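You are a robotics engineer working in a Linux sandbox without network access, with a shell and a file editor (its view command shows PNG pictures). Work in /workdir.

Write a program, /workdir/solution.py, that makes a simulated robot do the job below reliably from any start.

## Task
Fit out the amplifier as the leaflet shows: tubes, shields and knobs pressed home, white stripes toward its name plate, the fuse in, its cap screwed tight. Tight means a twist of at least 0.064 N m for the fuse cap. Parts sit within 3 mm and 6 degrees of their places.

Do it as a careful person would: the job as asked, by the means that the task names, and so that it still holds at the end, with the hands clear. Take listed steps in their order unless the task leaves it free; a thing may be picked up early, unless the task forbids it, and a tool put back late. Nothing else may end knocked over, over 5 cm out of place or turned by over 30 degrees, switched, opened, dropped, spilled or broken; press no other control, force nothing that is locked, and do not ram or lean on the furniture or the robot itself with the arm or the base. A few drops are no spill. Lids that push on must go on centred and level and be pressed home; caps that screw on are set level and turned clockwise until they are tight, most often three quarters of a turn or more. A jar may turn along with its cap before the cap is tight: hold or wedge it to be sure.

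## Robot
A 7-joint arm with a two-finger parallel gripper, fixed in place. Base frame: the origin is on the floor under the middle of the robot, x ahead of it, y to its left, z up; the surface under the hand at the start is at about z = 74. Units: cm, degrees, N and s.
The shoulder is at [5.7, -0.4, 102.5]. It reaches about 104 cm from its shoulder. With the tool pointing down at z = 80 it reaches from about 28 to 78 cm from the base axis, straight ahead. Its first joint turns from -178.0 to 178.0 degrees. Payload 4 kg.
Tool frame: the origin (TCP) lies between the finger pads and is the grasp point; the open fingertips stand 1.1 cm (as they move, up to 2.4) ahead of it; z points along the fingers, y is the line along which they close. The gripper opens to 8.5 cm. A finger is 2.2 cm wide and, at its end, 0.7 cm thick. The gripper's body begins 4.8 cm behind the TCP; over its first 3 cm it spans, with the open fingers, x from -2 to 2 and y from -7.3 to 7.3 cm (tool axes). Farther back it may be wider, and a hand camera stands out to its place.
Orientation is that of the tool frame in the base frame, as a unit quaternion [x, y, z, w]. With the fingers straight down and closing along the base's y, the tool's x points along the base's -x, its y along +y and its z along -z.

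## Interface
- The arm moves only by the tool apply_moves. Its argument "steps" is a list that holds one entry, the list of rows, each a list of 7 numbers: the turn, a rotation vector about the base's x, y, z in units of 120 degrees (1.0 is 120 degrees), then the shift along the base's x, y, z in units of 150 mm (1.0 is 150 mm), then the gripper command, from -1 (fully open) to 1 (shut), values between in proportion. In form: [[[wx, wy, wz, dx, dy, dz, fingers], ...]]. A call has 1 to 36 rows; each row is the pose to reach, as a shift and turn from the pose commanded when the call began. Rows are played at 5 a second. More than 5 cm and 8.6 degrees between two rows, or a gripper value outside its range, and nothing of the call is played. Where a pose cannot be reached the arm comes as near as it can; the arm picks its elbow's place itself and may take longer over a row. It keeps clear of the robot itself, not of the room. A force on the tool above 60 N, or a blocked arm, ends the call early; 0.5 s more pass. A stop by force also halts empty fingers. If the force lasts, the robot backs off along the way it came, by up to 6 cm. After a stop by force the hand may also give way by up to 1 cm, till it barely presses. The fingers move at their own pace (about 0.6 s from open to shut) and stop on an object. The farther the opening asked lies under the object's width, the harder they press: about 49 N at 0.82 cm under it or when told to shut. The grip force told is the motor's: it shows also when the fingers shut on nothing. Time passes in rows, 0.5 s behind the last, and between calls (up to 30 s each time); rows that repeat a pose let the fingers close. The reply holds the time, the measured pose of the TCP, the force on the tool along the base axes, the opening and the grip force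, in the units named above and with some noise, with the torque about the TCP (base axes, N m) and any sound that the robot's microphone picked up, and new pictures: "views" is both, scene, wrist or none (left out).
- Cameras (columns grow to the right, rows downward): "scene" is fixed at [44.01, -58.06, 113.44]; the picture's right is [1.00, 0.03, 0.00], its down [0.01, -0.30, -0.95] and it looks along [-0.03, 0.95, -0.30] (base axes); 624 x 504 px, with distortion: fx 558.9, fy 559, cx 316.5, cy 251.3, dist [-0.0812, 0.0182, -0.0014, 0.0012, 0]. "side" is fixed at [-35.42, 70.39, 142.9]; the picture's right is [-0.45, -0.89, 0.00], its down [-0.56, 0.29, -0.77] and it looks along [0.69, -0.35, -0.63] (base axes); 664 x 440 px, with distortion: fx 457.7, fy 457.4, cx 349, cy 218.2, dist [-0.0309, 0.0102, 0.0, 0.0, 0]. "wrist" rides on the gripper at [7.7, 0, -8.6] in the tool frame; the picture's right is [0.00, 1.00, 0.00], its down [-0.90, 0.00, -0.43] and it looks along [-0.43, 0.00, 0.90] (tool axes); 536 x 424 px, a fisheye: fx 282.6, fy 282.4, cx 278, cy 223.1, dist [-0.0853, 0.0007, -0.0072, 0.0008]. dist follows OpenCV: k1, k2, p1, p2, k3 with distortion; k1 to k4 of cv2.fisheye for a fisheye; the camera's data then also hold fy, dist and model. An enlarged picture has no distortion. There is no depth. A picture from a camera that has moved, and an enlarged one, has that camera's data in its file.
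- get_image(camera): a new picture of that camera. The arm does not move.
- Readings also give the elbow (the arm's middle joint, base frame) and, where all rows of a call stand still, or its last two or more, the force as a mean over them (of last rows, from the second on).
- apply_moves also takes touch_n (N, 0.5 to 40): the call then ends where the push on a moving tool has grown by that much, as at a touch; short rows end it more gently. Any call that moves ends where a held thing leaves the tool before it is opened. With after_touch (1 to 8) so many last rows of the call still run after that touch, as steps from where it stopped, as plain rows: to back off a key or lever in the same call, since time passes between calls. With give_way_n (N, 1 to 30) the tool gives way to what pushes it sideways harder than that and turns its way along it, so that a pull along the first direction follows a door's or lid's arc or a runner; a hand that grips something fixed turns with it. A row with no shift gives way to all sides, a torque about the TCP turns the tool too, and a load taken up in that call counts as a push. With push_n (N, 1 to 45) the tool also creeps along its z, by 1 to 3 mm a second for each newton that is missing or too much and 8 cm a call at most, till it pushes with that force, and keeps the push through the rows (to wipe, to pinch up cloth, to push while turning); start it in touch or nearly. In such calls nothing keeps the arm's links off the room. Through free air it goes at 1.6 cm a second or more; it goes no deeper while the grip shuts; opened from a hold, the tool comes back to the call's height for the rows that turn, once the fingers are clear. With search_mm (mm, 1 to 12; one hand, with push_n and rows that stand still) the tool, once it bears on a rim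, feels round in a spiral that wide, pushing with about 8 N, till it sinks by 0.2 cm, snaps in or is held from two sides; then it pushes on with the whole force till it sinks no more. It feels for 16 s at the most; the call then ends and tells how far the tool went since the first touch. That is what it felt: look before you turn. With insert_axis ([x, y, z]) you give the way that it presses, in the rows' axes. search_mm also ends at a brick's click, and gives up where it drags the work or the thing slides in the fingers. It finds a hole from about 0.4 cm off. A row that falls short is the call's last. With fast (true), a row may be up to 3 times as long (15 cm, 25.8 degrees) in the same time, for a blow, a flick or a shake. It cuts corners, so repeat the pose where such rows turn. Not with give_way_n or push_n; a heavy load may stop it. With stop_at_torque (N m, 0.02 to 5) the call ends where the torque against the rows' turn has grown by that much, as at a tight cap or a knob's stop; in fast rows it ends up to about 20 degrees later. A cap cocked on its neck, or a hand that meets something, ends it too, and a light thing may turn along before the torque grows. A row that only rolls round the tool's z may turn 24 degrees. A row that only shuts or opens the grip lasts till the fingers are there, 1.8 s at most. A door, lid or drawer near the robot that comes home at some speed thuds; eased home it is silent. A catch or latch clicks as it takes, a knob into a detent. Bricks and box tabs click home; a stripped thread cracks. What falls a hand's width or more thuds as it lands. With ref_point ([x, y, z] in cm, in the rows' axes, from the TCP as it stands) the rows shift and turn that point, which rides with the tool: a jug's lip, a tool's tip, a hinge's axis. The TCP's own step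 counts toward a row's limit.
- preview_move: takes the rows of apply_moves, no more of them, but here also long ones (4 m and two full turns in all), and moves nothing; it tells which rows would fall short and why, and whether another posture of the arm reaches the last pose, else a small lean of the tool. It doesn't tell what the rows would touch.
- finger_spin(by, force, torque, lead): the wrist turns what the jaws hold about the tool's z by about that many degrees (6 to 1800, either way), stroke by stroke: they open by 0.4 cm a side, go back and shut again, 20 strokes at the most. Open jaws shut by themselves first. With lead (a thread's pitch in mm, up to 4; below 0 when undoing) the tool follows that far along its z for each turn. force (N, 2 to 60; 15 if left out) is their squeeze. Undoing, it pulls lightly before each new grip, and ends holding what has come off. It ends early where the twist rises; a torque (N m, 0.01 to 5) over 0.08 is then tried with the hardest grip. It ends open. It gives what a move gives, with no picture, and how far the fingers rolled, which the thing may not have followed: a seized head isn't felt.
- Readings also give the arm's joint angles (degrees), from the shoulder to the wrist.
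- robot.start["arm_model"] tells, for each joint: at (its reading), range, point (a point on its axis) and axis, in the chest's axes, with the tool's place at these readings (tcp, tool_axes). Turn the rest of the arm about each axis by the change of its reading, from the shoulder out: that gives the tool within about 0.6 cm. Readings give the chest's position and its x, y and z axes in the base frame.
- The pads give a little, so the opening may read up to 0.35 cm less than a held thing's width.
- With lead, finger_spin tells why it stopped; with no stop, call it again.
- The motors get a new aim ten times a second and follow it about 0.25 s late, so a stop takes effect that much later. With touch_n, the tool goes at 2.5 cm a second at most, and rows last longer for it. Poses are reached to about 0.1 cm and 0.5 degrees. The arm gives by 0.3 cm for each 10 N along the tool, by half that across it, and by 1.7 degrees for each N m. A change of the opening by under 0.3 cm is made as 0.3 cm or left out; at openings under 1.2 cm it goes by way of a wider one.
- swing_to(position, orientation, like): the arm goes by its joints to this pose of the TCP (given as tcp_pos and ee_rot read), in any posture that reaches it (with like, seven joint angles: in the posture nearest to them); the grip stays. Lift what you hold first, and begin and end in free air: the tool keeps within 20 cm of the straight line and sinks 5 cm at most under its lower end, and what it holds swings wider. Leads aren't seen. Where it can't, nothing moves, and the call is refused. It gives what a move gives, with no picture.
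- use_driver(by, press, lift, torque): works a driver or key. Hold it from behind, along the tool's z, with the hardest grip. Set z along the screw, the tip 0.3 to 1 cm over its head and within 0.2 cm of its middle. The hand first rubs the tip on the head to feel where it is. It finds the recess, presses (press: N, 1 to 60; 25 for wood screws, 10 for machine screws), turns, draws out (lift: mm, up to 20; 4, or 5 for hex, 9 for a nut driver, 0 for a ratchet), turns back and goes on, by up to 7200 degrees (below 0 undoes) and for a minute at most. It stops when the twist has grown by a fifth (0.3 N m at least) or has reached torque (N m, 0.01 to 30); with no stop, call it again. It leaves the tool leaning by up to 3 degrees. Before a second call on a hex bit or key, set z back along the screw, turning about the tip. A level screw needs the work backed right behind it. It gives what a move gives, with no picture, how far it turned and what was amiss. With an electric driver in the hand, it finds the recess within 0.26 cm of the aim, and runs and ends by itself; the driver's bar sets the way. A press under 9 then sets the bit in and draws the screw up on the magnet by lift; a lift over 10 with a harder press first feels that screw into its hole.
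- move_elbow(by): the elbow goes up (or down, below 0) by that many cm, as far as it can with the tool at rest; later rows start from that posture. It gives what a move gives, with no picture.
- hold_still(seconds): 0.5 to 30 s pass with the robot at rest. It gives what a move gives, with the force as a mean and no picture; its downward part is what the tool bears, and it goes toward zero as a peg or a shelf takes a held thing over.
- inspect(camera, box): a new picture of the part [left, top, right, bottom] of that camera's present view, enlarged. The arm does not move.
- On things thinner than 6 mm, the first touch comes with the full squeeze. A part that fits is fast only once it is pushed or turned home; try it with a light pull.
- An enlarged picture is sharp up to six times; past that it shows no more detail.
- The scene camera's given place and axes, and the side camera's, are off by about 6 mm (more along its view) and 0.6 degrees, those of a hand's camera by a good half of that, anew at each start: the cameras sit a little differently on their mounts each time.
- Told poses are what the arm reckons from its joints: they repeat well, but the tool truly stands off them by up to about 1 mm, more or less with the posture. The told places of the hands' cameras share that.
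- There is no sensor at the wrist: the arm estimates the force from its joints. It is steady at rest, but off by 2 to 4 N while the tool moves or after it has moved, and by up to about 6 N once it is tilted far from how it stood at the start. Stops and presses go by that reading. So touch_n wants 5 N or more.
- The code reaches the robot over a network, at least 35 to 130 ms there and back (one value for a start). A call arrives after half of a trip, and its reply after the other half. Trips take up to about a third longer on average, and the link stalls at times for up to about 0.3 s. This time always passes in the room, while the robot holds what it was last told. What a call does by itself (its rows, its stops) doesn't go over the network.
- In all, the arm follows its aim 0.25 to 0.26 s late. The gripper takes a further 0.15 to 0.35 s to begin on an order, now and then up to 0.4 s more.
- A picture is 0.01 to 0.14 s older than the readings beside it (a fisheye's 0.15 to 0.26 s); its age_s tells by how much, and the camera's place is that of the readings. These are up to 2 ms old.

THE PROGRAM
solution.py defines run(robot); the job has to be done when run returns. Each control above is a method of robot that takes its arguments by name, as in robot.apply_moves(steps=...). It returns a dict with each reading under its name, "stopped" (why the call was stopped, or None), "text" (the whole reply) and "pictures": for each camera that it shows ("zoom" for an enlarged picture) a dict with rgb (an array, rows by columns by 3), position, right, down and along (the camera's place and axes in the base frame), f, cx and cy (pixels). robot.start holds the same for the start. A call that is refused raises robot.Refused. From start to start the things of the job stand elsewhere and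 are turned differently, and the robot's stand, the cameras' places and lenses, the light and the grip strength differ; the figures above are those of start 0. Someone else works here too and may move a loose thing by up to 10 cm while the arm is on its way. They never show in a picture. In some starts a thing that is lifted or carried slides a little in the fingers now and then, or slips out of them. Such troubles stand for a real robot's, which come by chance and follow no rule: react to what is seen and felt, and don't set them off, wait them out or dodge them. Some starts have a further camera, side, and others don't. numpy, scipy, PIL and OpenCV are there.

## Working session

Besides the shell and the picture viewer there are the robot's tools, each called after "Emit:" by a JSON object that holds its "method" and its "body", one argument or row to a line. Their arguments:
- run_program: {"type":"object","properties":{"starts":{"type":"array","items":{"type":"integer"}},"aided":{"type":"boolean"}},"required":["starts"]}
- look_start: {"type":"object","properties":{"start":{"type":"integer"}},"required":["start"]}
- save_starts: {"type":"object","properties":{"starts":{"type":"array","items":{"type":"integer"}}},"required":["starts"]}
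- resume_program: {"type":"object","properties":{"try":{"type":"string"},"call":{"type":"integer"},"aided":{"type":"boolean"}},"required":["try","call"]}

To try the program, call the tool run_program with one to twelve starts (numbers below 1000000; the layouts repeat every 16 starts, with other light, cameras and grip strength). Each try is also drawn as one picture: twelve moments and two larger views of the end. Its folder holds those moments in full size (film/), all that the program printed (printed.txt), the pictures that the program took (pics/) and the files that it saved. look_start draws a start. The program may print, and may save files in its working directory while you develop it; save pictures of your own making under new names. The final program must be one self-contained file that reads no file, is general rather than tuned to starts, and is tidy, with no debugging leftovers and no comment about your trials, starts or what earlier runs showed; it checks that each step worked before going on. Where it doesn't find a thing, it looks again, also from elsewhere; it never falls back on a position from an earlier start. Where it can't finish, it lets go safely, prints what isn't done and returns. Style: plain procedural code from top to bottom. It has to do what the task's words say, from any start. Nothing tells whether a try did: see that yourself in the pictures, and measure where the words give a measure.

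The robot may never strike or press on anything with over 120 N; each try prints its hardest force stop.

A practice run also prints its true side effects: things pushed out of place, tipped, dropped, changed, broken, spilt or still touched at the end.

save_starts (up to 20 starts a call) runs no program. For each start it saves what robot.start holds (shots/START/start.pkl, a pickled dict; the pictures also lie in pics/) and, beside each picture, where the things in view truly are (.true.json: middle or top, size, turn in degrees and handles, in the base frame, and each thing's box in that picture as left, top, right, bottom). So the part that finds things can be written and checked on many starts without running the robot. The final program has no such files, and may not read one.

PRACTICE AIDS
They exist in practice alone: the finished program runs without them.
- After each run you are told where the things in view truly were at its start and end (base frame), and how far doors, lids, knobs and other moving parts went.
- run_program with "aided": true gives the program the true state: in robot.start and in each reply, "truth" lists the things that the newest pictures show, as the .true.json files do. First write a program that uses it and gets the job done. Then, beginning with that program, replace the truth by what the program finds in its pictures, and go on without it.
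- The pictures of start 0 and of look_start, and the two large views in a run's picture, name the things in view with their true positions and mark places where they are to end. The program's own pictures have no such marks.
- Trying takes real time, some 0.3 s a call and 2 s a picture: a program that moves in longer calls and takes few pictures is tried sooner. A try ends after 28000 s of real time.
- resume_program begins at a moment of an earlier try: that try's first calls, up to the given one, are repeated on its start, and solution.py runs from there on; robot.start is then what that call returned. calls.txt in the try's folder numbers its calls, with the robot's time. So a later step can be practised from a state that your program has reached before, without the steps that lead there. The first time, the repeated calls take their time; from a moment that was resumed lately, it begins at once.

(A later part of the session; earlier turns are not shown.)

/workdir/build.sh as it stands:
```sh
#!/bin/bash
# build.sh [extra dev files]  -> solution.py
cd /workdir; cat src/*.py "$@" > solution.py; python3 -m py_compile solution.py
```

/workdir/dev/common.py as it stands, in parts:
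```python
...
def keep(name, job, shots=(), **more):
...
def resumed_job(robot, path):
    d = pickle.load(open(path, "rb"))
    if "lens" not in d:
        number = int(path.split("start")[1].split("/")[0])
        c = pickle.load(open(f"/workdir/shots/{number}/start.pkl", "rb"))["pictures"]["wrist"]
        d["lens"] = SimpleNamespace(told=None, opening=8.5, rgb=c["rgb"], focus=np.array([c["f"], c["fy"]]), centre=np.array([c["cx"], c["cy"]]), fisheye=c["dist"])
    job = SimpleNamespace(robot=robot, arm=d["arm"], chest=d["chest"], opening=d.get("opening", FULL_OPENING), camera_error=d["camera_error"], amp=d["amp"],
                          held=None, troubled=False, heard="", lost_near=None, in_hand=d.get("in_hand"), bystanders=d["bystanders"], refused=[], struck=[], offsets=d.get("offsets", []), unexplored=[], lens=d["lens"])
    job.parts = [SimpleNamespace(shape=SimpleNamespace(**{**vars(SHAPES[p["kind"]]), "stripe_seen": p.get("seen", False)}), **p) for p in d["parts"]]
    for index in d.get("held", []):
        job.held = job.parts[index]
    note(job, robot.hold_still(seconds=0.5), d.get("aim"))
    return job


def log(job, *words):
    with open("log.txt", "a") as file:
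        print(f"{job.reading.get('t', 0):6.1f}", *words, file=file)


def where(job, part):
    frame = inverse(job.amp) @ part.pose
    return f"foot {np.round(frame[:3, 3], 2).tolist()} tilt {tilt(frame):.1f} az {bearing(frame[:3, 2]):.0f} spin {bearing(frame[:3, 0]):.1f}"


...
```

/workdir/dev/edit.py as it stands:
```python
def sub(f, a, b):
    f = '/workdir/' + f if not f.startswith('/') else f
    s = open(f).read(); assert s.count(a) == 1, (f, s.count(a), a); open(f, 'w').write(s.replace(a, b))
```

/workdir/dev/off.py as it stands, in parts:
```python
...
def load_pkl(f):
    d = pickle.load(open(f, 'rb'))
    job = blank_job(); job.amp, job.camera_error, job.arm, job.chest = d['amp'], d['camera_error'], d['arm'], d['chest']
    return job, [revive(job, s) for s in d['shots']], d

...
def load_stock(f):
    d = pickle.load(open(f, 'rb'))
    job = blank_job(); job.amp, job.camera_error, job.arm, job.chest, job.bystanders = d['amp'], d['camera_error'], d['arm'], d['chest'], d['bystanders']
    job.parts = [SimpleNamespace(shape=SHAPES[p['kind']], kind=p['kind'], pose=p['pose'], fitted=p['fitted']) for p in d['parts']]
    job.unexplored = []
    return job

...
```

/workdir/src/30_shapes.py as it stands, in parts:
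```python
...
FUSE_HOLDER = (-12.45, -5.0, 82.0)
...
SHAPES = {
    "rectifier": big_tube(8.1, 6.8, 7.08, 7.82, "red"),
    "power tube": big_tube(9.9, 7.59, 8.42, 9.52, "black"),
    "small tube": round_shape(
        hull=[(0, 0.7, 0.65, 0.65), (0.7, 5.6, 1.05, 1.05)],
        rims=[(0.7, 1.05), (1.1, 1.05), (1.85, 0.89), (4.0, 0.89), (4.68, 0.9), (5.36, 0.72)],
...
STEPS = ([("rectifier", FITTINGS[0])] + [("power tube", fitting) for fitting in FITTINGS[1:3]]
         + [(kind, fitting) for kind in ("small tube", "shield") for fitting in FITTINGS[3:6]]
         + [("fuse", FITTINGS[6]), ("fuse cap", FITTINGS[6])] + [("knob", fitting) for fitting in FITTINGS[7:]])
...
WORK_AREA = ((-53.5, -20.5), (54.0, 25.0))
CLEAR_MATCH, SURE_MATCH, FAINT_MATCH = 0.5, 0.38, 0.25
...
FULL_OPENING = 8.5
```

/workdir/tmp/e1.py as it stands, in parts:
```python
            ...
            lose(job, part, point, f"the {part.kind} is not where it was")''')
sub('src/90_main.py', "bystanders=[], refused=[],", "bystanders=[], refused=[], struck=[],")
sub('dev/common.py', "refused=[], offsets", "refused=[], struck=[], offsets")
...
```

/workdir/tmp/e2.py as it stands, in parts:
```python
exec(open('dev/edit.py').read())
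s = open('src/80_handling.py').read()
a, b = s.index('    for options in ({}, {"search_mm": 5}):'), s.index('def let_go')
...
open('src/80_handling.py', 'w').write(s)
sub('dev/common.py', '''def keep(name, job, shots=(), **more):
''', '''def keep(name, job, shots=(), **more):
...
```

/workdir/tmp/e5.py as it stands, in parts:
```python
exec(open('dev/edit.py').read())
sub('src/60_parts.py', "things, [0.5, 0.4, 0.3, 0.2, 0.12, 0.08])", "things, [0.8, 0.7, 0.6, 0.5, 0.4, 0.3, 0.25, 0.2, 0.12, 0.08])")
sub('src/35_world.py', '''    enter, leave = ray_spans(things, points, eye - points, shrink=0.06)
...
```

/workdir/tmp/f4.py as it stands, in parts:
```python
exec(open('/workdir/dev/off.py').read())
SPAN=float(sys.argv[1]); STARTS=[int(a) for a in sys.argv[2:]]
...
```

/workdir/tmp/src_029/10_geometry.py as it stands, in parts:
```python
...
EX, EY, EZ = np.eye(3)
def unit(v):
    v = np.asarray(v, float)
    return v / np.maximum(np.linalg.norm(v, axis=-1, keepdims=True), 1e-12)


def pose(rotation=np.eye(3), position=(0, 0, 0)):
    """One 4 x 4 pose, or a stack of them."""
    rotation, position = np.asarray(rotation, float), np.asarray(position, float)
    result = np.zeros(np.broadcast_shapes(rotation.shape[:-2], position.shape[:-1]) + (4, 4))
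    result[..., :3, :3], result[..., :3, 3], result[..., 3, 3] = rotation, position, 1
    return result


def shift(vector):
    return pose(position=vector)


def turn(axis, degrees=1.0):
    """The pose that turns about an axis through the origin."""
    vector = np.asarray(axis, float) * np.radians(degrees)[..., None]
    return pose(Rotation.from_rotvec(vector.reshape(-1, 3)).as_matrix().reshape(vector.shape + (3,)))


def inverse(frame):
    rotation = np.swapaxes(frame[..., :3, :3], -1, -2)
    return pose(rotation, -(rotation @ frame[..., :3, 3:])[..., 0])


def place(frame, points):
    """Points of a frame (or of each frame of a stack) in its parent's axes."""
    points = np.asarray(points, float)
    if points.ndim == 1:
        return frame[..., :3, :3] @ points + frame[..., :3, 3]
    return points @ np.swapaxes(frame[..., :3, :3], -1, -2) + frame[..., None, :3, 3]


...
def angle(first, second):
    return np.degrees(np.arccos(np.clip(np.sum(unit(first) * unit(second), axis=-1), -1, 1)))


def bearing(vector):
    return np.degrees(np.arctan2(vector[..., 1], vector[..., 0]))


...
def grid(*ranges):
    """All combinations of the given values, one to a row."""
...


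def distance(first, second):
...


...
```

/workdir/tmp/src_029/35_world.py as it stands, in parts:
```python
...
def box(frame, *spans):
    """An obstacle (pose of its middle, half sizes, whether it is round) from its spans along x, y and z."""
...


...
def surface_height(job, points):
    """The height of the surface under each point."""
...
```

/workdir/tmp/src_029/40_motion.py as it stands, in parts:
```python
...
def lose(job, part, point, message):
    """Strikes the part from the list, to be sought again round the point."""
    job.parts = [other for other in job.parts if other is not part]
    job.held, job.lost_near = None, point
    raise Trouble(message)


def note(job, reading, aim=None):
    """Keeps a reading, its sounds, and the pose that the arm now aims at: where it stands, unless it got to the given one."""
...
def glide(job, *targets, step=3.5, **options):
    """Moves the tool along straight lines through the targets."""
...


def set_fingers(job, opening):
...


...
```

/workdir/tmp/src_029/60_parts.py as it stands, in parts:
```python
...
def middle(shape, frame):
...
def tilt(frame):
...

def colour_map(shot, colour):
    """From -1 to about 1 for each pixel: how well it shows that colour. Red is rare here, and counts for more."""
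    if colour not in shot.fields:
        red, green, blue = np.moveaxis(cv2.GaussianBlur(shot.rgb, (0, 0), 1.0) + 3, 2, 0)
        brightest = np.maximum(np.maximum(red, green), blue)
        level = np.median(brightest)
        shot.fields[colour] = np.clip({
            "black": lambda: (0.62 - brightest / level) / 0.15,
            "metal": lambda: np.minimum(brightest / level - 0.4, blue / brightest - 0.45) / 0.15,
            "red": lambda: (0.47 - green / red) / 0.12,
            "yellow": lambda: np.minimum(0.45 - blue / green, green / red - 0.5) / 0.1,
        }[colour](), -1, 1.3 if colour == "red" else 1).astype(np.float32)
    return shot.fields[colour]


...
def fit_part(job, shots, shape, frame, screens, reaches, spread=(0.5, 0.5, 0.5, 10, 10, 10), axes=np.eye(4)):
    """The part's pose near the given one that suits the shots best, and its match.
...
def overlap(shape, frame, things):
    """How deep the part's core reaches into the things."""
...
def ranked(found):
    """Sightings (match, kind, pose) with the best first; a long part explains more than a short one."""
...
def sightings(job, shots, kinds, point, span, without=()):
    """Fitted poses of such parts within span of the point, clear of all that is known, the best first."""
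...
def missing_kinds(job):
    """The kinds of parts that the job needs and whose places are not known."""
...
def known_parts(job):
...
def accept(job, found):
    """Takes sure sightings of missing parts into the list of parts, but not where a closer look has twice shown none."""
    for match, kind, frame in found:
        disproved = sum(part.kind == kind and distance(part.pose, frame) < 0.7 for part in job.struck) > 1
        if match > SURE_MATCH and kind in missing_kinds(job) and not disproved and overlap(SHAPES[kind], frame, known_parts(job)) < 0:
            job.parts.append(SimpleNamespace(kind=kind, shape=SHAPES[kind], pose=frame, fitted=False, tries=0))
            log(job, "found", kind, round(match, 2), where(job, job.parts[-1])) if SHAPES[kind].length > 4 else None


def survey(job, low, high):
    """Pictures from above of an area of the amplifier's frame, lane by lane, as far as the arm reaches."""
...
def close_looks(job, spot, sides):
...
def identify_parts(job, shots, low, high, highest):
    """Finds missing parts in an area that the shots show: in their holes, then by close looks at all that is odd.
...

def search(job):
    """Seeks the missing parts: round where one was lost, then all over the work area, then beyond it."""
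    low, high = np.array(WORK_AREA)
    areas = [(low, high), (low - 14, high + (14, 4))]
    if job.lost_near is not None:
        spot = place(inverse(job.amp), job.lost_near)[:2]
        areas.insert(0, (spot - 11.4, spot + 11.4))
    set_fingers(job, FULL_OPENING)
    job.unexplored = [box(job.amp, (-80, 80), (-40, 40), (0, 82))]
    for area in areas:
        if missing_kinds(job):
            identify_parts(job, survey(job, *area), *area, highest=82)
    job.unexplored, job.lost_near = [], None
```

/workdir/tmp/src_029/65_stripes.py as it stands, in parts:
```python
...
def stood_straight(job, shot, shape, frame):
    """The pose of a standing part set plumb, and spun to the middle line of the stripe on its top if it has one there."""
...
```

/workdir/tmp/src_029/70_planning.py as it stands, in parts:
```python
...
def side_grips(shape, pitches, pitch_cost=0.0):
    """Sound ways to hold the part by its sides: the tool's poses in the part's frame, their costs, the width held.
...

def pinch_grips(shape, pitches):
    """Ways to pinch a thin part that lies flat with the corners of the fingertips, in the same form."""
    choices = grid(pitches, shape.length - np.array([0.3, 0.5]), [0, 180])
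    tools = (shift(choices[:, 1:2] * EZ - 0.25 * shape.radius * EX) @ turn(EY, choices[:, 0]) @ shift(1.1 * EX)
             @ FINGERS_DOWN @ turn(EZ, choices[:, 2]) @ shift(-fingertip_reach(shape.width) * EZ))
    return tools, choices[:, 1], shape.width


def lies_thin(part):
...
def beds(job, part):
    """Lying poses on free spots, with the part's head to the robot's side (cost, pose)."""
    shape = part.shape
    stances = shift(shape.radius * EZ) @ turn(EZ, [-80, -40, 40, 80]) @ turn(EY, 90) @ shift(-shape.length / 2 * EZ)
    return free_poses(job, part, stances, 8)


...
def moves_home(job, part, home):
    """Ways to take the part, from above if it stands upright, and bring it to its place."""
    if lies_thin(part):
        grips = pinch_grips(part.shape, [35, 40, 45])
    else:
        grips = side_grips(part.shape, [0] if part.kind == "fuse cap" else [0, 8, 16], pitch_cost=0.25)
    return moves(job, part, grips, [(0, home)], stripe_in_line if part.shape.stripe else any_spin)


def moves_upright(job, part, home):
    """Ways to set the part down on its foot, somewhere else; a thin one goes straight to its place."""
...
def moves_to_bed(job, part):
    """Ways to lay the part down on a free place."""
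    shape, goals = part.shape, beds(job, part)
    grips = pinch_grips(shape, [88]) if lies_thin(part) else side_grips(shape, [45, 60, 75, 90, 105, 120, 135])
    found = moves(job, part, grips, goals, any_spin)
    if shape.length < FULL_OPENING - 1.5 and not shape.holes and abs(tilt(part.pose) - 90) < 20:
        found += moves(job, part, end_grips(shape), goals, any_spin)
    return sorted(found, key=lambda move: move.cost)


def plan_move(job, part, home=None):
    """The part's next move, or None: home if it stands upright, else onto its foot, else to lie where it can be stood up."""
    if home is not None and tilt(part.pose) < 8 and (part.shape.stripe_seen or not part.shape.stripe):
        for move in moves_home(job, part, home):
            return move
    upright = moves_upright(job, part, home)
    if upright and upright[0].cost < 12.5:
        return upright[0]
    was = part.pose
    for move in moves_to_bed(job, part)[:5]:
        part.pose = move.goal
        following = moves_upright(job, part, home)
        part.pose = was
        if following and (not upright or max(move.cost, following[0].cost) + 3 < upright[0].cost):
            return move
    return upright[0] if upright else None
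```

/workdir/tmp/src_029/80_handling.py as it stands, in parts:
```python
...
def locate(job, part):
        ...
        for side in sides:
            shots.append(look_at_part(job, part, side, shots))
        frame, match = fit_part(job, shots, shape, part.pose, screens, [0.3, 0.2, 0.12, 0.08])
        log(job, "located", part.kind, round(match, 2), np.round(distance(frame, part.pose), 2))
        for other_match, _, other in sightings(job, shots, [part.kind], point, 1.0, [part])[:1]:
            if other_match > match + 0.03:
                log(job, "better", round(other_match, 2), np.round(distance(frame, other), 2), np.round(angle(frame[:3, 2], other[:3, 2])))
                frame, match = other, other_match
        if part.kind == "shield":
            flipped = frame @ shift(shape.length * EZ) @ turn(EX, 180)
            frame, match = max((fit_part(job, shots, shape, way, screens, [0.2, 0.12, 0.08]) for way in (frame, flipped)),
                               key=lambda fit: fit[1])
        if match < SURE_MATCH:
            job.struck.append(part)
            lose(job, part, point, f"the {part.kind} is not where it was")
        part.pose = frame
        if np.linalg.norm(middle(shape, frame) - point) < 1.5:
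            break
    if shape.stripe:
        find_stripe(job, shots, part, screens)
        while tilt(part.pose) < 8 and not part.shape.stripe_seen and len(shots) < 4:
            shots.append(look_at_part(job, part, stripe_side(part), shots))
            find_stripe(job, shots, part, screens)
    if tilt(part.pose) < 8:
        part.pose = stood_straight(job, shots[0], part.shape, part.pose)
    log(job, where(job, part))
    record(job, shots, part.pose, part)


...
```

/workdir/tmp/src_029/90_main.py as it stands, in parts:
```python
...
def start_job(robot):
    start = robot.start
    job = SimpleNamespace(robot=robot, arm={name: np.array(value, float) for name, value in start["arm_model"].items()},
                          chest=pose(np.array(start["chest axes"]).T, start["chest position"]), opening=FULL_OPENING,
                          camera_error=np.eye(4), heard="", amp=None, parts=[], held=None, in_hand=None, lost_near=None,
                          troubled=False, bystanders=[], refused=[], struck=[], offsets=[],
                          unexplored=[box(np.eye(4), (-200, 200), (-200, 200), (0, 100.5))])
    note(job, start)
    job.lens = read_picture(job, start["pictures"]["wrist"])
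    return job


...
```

```bash
cd /workdir && python3 - <<'E'
exec(open('dev/edit.py').read())
sub('src/40_motion.py','''    job.held, job.lost_near = None, point
''','''    job.losses.append((part.kind, point))
    job.held, job.lost_near = None, point
''')
sub('src/60_parts.py','''    """Takes sure sightings of missing parts into the list of parts, but not where a closer look has twice shown none."""
    for match, kind, frame in found:
        disproved = sum(part.kind == kind and distance(part.pose, frame) < 0.7 for part in job.struck) > 1
        if match > SURE_MATCH and kind in missing_kinds(job) and not disproved and overlap(SHAPES[kind], frame, known_parts(job)) < 0:
            job.parts.append(SimpleNamespace(kind=kind, shape=SHAPES[kind], pose=frame, fitted=False, tries=0))
''','''    """Takes sure sightings of missing parts into the list of parts; it asks more where closer looks have shown none."""
    for match, kind, frame in found:
        shape = SHAPES[kind]
        misses = sum(lost == kind and np.linalg.norm(point - middle(shape, frame)) < 0.7 for lost, point in job.losses)
        if (match > SURE_MATCH + 0.1 * max(misses - 1, 0) and kind in missing_kinds(job)
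                and overlap(shape, frame, known_parts(job)) < 0):
            job.parts.append(SimpleNamespace(kind=kind, shape=shape, pose=frame, fitted=False, tries=0))
''')
sub('src/60_parts.py','''def search(job):
    """Seeks the missing parts: round where one was lost, then all over the work area, then beyond it."""
    low, high = np.array(WORK_AREA)
    areas = [(low, high), (low - 14, high + (14, 4))]
    if job.lost_near is not None:
        spot = place(inverse(job.amp), job.lost_near)[:2]
        areas.insert(0, (spot - 11.4, spot + 11.4))
    set_fingers(job, FULL_OPENING)
    job.unexplored = [box(job.amp, (-80, 80), (-40, 40), (0, 82))]
    for area in areas:
        if missing_kinds(job):
            identify_parts(job, survey(job, *area), *area, highest=82)
    job.unexplored, job.lost_near = [], None
''','''def scan(job, low, high):
    if missing_kinds(job):
        identify_parts(job, survey(job, low, high), low, high, highest=82)


def comb(job):
    """Looks closely all round where the missing parts were lost, since a small or faint one hardly shows in a survey."""
    points = [point for kind, point in job.losses if kind in missing_kinds(job)][-3:]
    spots, found = [], []
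    for spot in (point + step for point in points for step in grid([-7.5, 0, 7.5], [-7.5, 0, 7.5], [0])):
        spot[2] = surface_height(job, spot[None])[0] + 1
        if all(np.linalg.norm(spot - other) > 3 for other in spots):
            spots.append(spot)
            with suppress(Trouble):
                found += sightings(job, close_looks(job, spot, [EZ, EZ]), missing_kinds(job), spot, 4.2)
    log(job, "combed", len(spots), [(kind, round(match, 2), np.round(place(inverse(job.amp), frame[:3, 3]), 1).tolist()) for match, kind, frame in ranked(found)[:6]])
    accept(job, ranked(found))


def search(job):
    """Seeks the missing parts: round where one was lost, all over the work area, more closely, and farther out."""
    low, high = np.array(WORK_AREA)
    set_fingers(job, FULL_OPENING)
    job.unexplored = [box(job.amp, (-80, 80), (-40, 40), (0, 82))]
    if job.lost_near is not None:
        spot = place(inverse(job.amp), job.lost_near)[:2]
        scan(job, spot - 11.4, spot + 11.4)
    scan(job, low, high)
    comb(job)
    scan(job, low - 14, high + (14, 4))
    job.unexplored, job.lost_near = [], None
''')
sub('src/80_handling.py','''        if part.kind == "shield":
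            flipped = frame @ shift(shape.length * EZ) @ turn(EX, 180)
            frame, match = max((fit_part(job, shots, shape, way, screens, [0.2, 0.12, 0.08]) for way in (frame, flipped)),
                               key=lambda fit: fit[1])
        if match < SURE_MATCH:
            job.struck.append(part)
            lose(''','''        flipped = frame @ shift(shape.length * EZ) @ turn(EX, 180)
        if part.kind == "shield":
            frame, match = max((fit_part(job, shots, shape, way, screens, [0.2, 0.12, 0.08]) for way in (frame, flipped)),
                               key=lambda fit: fit[1])
        elif part.kind == "fuse" and frame[:3, 2] @ (shoulder(job) - point) < 0:
            frame = flipped  # its ends are alike, and the nearer one is the easier to take
        if match < SURE_MATCH:
            lose(''')
sub('src/90_main.py','struck=[]','losses=[]')
sub('dev/common.py','struck=[]','losses=[]')
E
grep -n 'job.arm\["point"\]\|shoulder' src/*.py
```

```text
src/20_kinematics.py:41:    wrists = place(targets, [0, 0, -31]) - place(job.chest, job.arm["point"][1])
src/30_shapes.py:39:def big_tube(length, upper_disc, shoulder, crown, colour):
src/30_shapes.py:40:    base, cone = (1.0, 2.98, 1.58, 1.58), (shoulder, crown, 1.57, 1.13)
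src/30_shapes.py:42:        hull=[(0, 1.0, 0.98, 0.98), (1.0, shoulder + 0.3, 1.6, 1.6), (shoulder + 0.3, length, 1.3, 1.3)],
src/30_shapes.py:44:        sides=[base, (3.5, shoulder, 1.58, 1.58), cone],
src/30_shapes.py:46:                (upper_disc - 0.08, upper_disc, 1.35, 1.35), (shoulder - 0.1, crown - 0.07, 1.45, 1.1)],
src/30_shapes.py:47:        paint=[(base, colour)], width=3.16, grip=(1.0, shoulder), holes=BIG_HOLES, sink=1.0, seat=80.4,
src/35_world.py:29:    column = [drum(shift(place(job.chest, job.arm["point"][0]) * [1, 1, 0]), 9.0, (0, 110))]
src/40_motion.py:96:    inward = unit((place(job.chest, job.arm["point"][1]) - tool[:3, 3]) * [1, 1, 0])
src/40_motion.py:136:    shoulder = place(job.chest, job.arm["point"][1])
src/40_motion.py:137:    return shift(shoulder * [1, 1, 0] + 42 * ring(heading) + 108 * EZ) @ turn(EZ, heading + 180) @ FINGERS_DOWN
src/50_vision.py:74:    outward = bearing(point - place(job.chest, job.arm["point"][1]))
src/55_amplifier.py:94:        outward = bearing(sockets - place(job.chest, job.arm["point"][1]))
src/70_planning.py:96:    shape, shoulder = part.shape, place(job.chest, job.arm["point"][1])
src/70_planning.py:100:    frames = ((shift(spots) @ turn(EZ, bearing(shoulder - spots)))[:, None] @ stances).reshape(-1, 4, 4)
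src/70_planning.py:108:    cost = (6 / np.maximum(free, 0.1) + ((np.hypot(*(spots - shoulder)[:, :2].T) - 48) / 12) ** 2
src/80_handling.py:39:        elif part.kind == "fuse" and frame[:3, 2] @ (shoulder(job) - point) < 0:
```

```bash
cd /workdir && python3 - <<'E'
exec(open('dev/edit.py').read())
import glob
sub('src/40_motion.py','''    shoulder = place(job.chest, job.arm["point"][1])
    return shift(shoulder * [1, 1, 0]''','''    return shift(job.shoulder * [1, 1, 0]''')
sub('src/70_planning.py','''    shape, shoulder = part.shape, place(job.chest, job.arm["point"][1])
''','''    shape = part.shape
''')
sub('src/70_planning.py','bearing(shoulder - spots)','bearing(job.shoulder - spots)')
sub('src/70_planning.py','(spots - shoulder)','(spots - job.shoulder)')
sub('src/80_handling.py','shoulder(job)','job.shoulder')
for f in glob.glob('src/*.py'):
    s=open(f).read(); open(f,'w').write(s.replace('place(job.chest, job.arm["point"][1])','job.shoulder'))
sub('src/90_main.py','''    note(job, start)
''','''    job.shoulder = place(job.chest, job.arm["point"][1])
    note(job, start)
''')
sub('dev/common.py','''    job.parts = [SimpleNamespace(shape=SimpleNamespace(''','''    job.shoulder = place(job.chest, job.arm["point"][1])
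    job.parts = [SimpleNamespace(shape=SimpleNamespace(''')
s=open('dev/off.py').read()
s=s.replace("    return job, [revive","    job.shoulder = place(job.chest, job.arm['point'][1])\n    return job, [revive").replace("    job.unexplored = []\n","    job.unexplored = []; job.shoulder = place(job.chest, job.arm['point'][1])\n")
open('dev/off.py','w').write(s)
E
cat > dev/stress.py <<'E'


_take, _start_job, _fit_out = take, start_job, fit_out


def start_job(robot):
    job = _start_job(robot)
    job.rng = np.random.default_rng(int(robot.start["pictures"]["wrist"]["rgb"].astype(int).sum()))
    job.drops = ["fuse"] + list(job.rng.choice(["rectifier", "power tube", "small tube", "fuse cap", "knob", "shield"], 2, replace=False, p=[.15, .15, .3, .2, .1, .1]))
    log(job, "drops", job.drops)
    return job


def take(job, part, move):
    _take(job, part, move)
    if part.kind in job.drops and (job.rng.random() < 0.6 or tilt(part.pose) < 8):
        job.drops.remove(part.kind)
        step = np.append(job.rng.uniform(-1.5, 1.5, 2), job.rng.uniform(0.5, 4))
        glide(job, shift(step) @ job.aim @ turn(EY, job.rng.uniform(-4, 4)))
        job.held = None
        set_fingers(job, job.reading["finger_gap"] + 1.0)
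        log(job, "DROPPED", part.kind, where(job, part), np.round(step, 1))
        keep(f"drop_{job.reading['t']:06.1f}.pkl", job)
        lose(job, part, job.aim[:3, 3], f"{part.kind} dropped on purpose")


def fit_out(job, kind, spot):
    try:
        _fit_out(job, kind, spot)
    except Trouble as trouble:
        print("FAILED", trouble)
        log(job, "FAILED", trouble)
        if kind in missing_kinds(job):
            job.parts.append(SimpleNamespace(kind=kind, shape=SHAPES[kind], pose=job.amp @ shift([spot[0], spot[1], SHAPES[kind].seat]), fitted=True, tries=0))
        job.lost_near = None
E
./build.sh dev/common.py dev/stress.py && python3 - <<'E'
exec(open('/workdir/dev/off.py').read())
job=load_stock('/workdir/runs/029_start141/dropped.pkl'); print(job.shoulder)
part=[p for p in job.parts if p.kind=='fuse'][0]; home=job.amp@shift([*FUSE_HOLDER[:2],80.2])
job.parts=[p for p in job.parts if p.kind!='shield']
for x,y,az in [(33.4,-12.5,154),(33.4,-12.5,-26),(25,-5,0),(25,-5,90),(25,-5,180),(25,-5,270),(19,-6,30),(8,-4,14)]:
    p=place(job.amp,[x,y,0]); z=surface_height(job,p[None])[0]
    part.pose=job.amp@shift([x,y,z+0.315])@turn(EZ,az)@turn(EY,90)@shift(-1.6*EZ)
    t=time.time(); m=plan_move(job,part,home)
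    print(x,y,az,'toward',round(part.pose[:3,2]@unit(job.shoulder-p*[1,1,0]-75*EZ),2),None if m is None else (round(m.cost,1),np.round((inverse(job.amp)@m.goal)[:3,3],1)),round(time.time()-t,1))
E
```

```text
[  6.49  -0.22 102.48]
33.4 -12.5 154 toward 0.16 (np.float64(8.0), array([-12.5,  -5. ,  80.2])) 0.1
33.4 -12.5 -26 toward -0.16 (np.float64(7.5), array([-12.5,  -5. ,  80.2])) 0.1
25 -5 0 toward -0.36 (np.float64(7.5), array([-12.5,  -5. ,  80.2])) 0.1
25 -5 90 toward -0.8 (np.float64(8.1), array([ 27.8, -10.9,  75.5])) 0.4
25 -5 180 toward 0.36 (np.float64(7.9), array([ 33.5, -11.6,  75.5])) 0.3
25 -5 270 toward 0.8 (np.float64(9.8), array([-12.5,  -5. ,  80.2])) 0.1
19 -6 30 toward -0.65 (np.float64(8.5), array([-12.5,  -5. ,  80.2])) 0.1
8 -4 14 toward -0.28 None 0.1
```

```bash
cd /workdir && python3 - <<'E'
exec(open('dev/edit.py').read())
sub('src/80_handling.py','''        flipped = frame @ shift(shape.length * EZ) @ turn(EX, 180)
        if part.kind == "shield":
            frame, match = max((fit_part(job, shots, shape, way, screens, [0.2, 0.12, 0.08]) for way in (frame, flipped)),
                               key=lambda fit: fit[1])
        elif part.kind == "fuse" and frame[:3, 2] @ (job.shoulder - point) < 0:
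            frame = flipped  # its ends are alike, and the nearer one is the easier to take
''','''        if part.kind == "shield":
            frame, match = max((fit_part(job, shots, shape, way, screens, [0.2, 0.12, 0.08])
                                for way in (frame, end_for_end(shape, frame))), key=lambda fit: fit[1])
''')
sub('src/80_handling.py','''        part.pose = stood_straight(job, shots[0], part.shape, part.pose)
    log(''','''        part.pose = stood_straight(job, shots[0], part.shape, part.pose)
    elif lies_thin(part):
        part.pose = laid_flat(job, shape, part.pose)
    log(''')
sub('src/60_parts.py','''def colour_map(''','''def end_for_end(shape, frame):
    return frame @ shift(shape.length * EZ) @ turn(EX, 180)


def laid_flat(job, shape, frame):
    """The pose of a lying part set flat on the surface under it, if it nearly is."""
    centre = middle(shape, frame)
    rise = surface_height(job, centre[None])[0] + shape.radius - centre[2]
    if abs(rise) > 0.25 or abs(tilt(frame) - 90) > 7:
        return frame
    return shift(centre + rise * EZ) @ turn(EZ, bearing(frame[:3, 2])) @ turn(EY, 90) @ shift(-shape.length / 2 * EZ)


def colour_map(''')
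sub('src/70_planning.py','''def pinch_grips(shape, pitches):
    """Ways to pinch a thin part that lies flat with the corners of the fingertips, in the same form."""
    choices = grid(pitches, shape.length - np.array([0.3, 0.5]), [0, 180])
''','''def pinch_grips(shape, pitches, heights):
    """Ways to pinch a thin part that lies flat with the corners of the fingertips, in the same form."""
    choices = grid(pitches, heights, [0, 180])
''')
sub('src/70_planning.py','''    return tools, choices[:, 1], shape.width
''','''    return tools, 1.3 + np.abs(choices[:, 1] - shape.length / 2), shape.width
''')
sub('src/70_planning.py','pinch_grips(part.shape, [35, 40, 45])','pinch_grips(part.shape, [35, 40, 45], part.shape.length - np.array([0.3, 0.5]))')
sub('src/70_planning.py','''    grips = pinch_grips(shape, [88]) if lies_thin(part) else side_grips(shape, [45, 60, 75, 90, 105, 120, 135])
''','''    if lies_thin(part):
        grips = pinch_grips(shape, [70, 88], np.linspace(0.3, shape.length - 0.3, 4))
    else:
        grips = side_grips(shape, [45, 60, 75, 90, 105, 120, 135])
''')
sub('src/70_planning.py','''    upright = moves_upright(job, part, home)
    if upright and''','''    if lies_thin(part) and not moves_upright(job, part, home):
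        part.pose = end_for_end(part.shape, part.pose)  # a fuse's ends are alike
    upright = moves_upright(job, part, home)
    if upright and''')
E
python3 - <<'E'
exec(open('/workdir/dev/off.py').read())
for st in (141,134):
  job=load_stock(f'/workdir/runs/029_start{st}/dropped.pkl')
  part=[p for p in job.parts if p.kind=='fuse'][0]; home=job.amp@shift([*FUSE_HOLDER[:2],80.2])
  job.parts=[p for p in job.parts if p.kind in ('fuse','knob','fuse cap')]
  for k,(_,spot) in STEPS[:9]: job.parts.append(SimpleNamespace(kind=k,shape=SHAPES[k],pose=job.amp@shift([spot[0],spot[1],SHAPES[k].seat]),fitted=True))
  for x,y,az in [(33.4,-12.5,154),(25,-5,0),(25,-5,90),(25,-5,180),(25,-5,270),(19,-6,30),(28.3,-7,5),(29.5,-7.5,90),(31.5,-5.4,0),(31.5,-4.3,90),(10,-4,14),(-9,-7,14),(0,-7,0),(17.6,-5,90),(36.5,-5,90)]:
    p=place(job.amp,[x,y,0]); z=surface_height(job,p[None])[0]
    part.pose=job.amp@shift([x,y,z+0.315])@turn(EZ,az)@turn(EY,90)@shift(-1.6*EZ)
    t=time.time(); m=plan_move(job,part,home)
    print(x,y,az,None if m is None else (float(round(m.cost,1)),np.round((inverse(job.amp)@m.goal)[:3,3],1).tolist(),round(angle(m.grasp[:3,2],-EZ))),round(time.time()-t,1))
E
```

```text
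33.4 -12.5 154 (7.7, [-12.5, -5.0, 80.2], 40) 0.1
25 -5 0 (7.2, [-12.5, -5.0, 80.2], 40) 0.1
25 -5 90 (9.5, [-12.5, -5.0, 80.2], 45) 0.2
25 -5 180 (7.2, [-12.5, -5.0, 80.2], 40) 0.1
25 -5 270 (9.5, [-12.5, -5.0, 80.2], 45) 0.2
19 -6 30 (8.2, [-12.5, -5.0, 80.2], 45) 0.1
28.3 -7 5 (7.7, [33.5, -11.6, 75.5], 88) 0.3
29.5 -7.5 90 None 0.1
31.5 -5.4 0 None 0.1
31.5 -4.3 90 (6.9, [33.5, -11.6, 75.5], 88) 0.4
10 -4 14 None 0.1
-9 -7 14 (7.5, [33.5, -11.6, 75.5], 88) 0.4
0 -7 0 None 0.1
17.6 -5 90 None 0.1
36.5 -5 90 None 0.1
33.4 -12.5 154 (7.9, [-12.4, -5.0, 80.2], 40) 0.2
25 -5 0 (7.9, [-12.4, -5.0, 80.2], 40) 0.2
25 -5 90 (8.1, [-12.4, -5.0, 80.2], 45) 0.2
25 -5 180 (7.9, [-12.4, -5.0, 80.2], 40) 0.1
25 -5 270 (8.1, [-12.4, -5.0, 80.2], 45) 0.1
19 -6 30 (8.1, [-12.4, -5.0, 80.2], 45) 0.1
28.3 -7 5 (7.8, [40.0, -7.5, 74.3], 88) 0.4
29.5 -7.5 90 None 0.1
31.5 -5.4 0 None 0.1
31.5 -4.3 90 (8.1, [-12.4, -5.0, 80.2], 45) 0.1
10 -4 14 None 0.1
-9 -7 14 (7.5, [-39.4, -10.5, 74.3], 88) 0.4
0 -7 0 None 0.1
17.6 -5 90 None 0.1
36.5 -5 90 None 0.1
```

```bash
cd /workdir && ./build.sh dev/common.py dev/stress.py; rm -rf runs/00* runs/01[0-8]*
```

```text
(no output)
```

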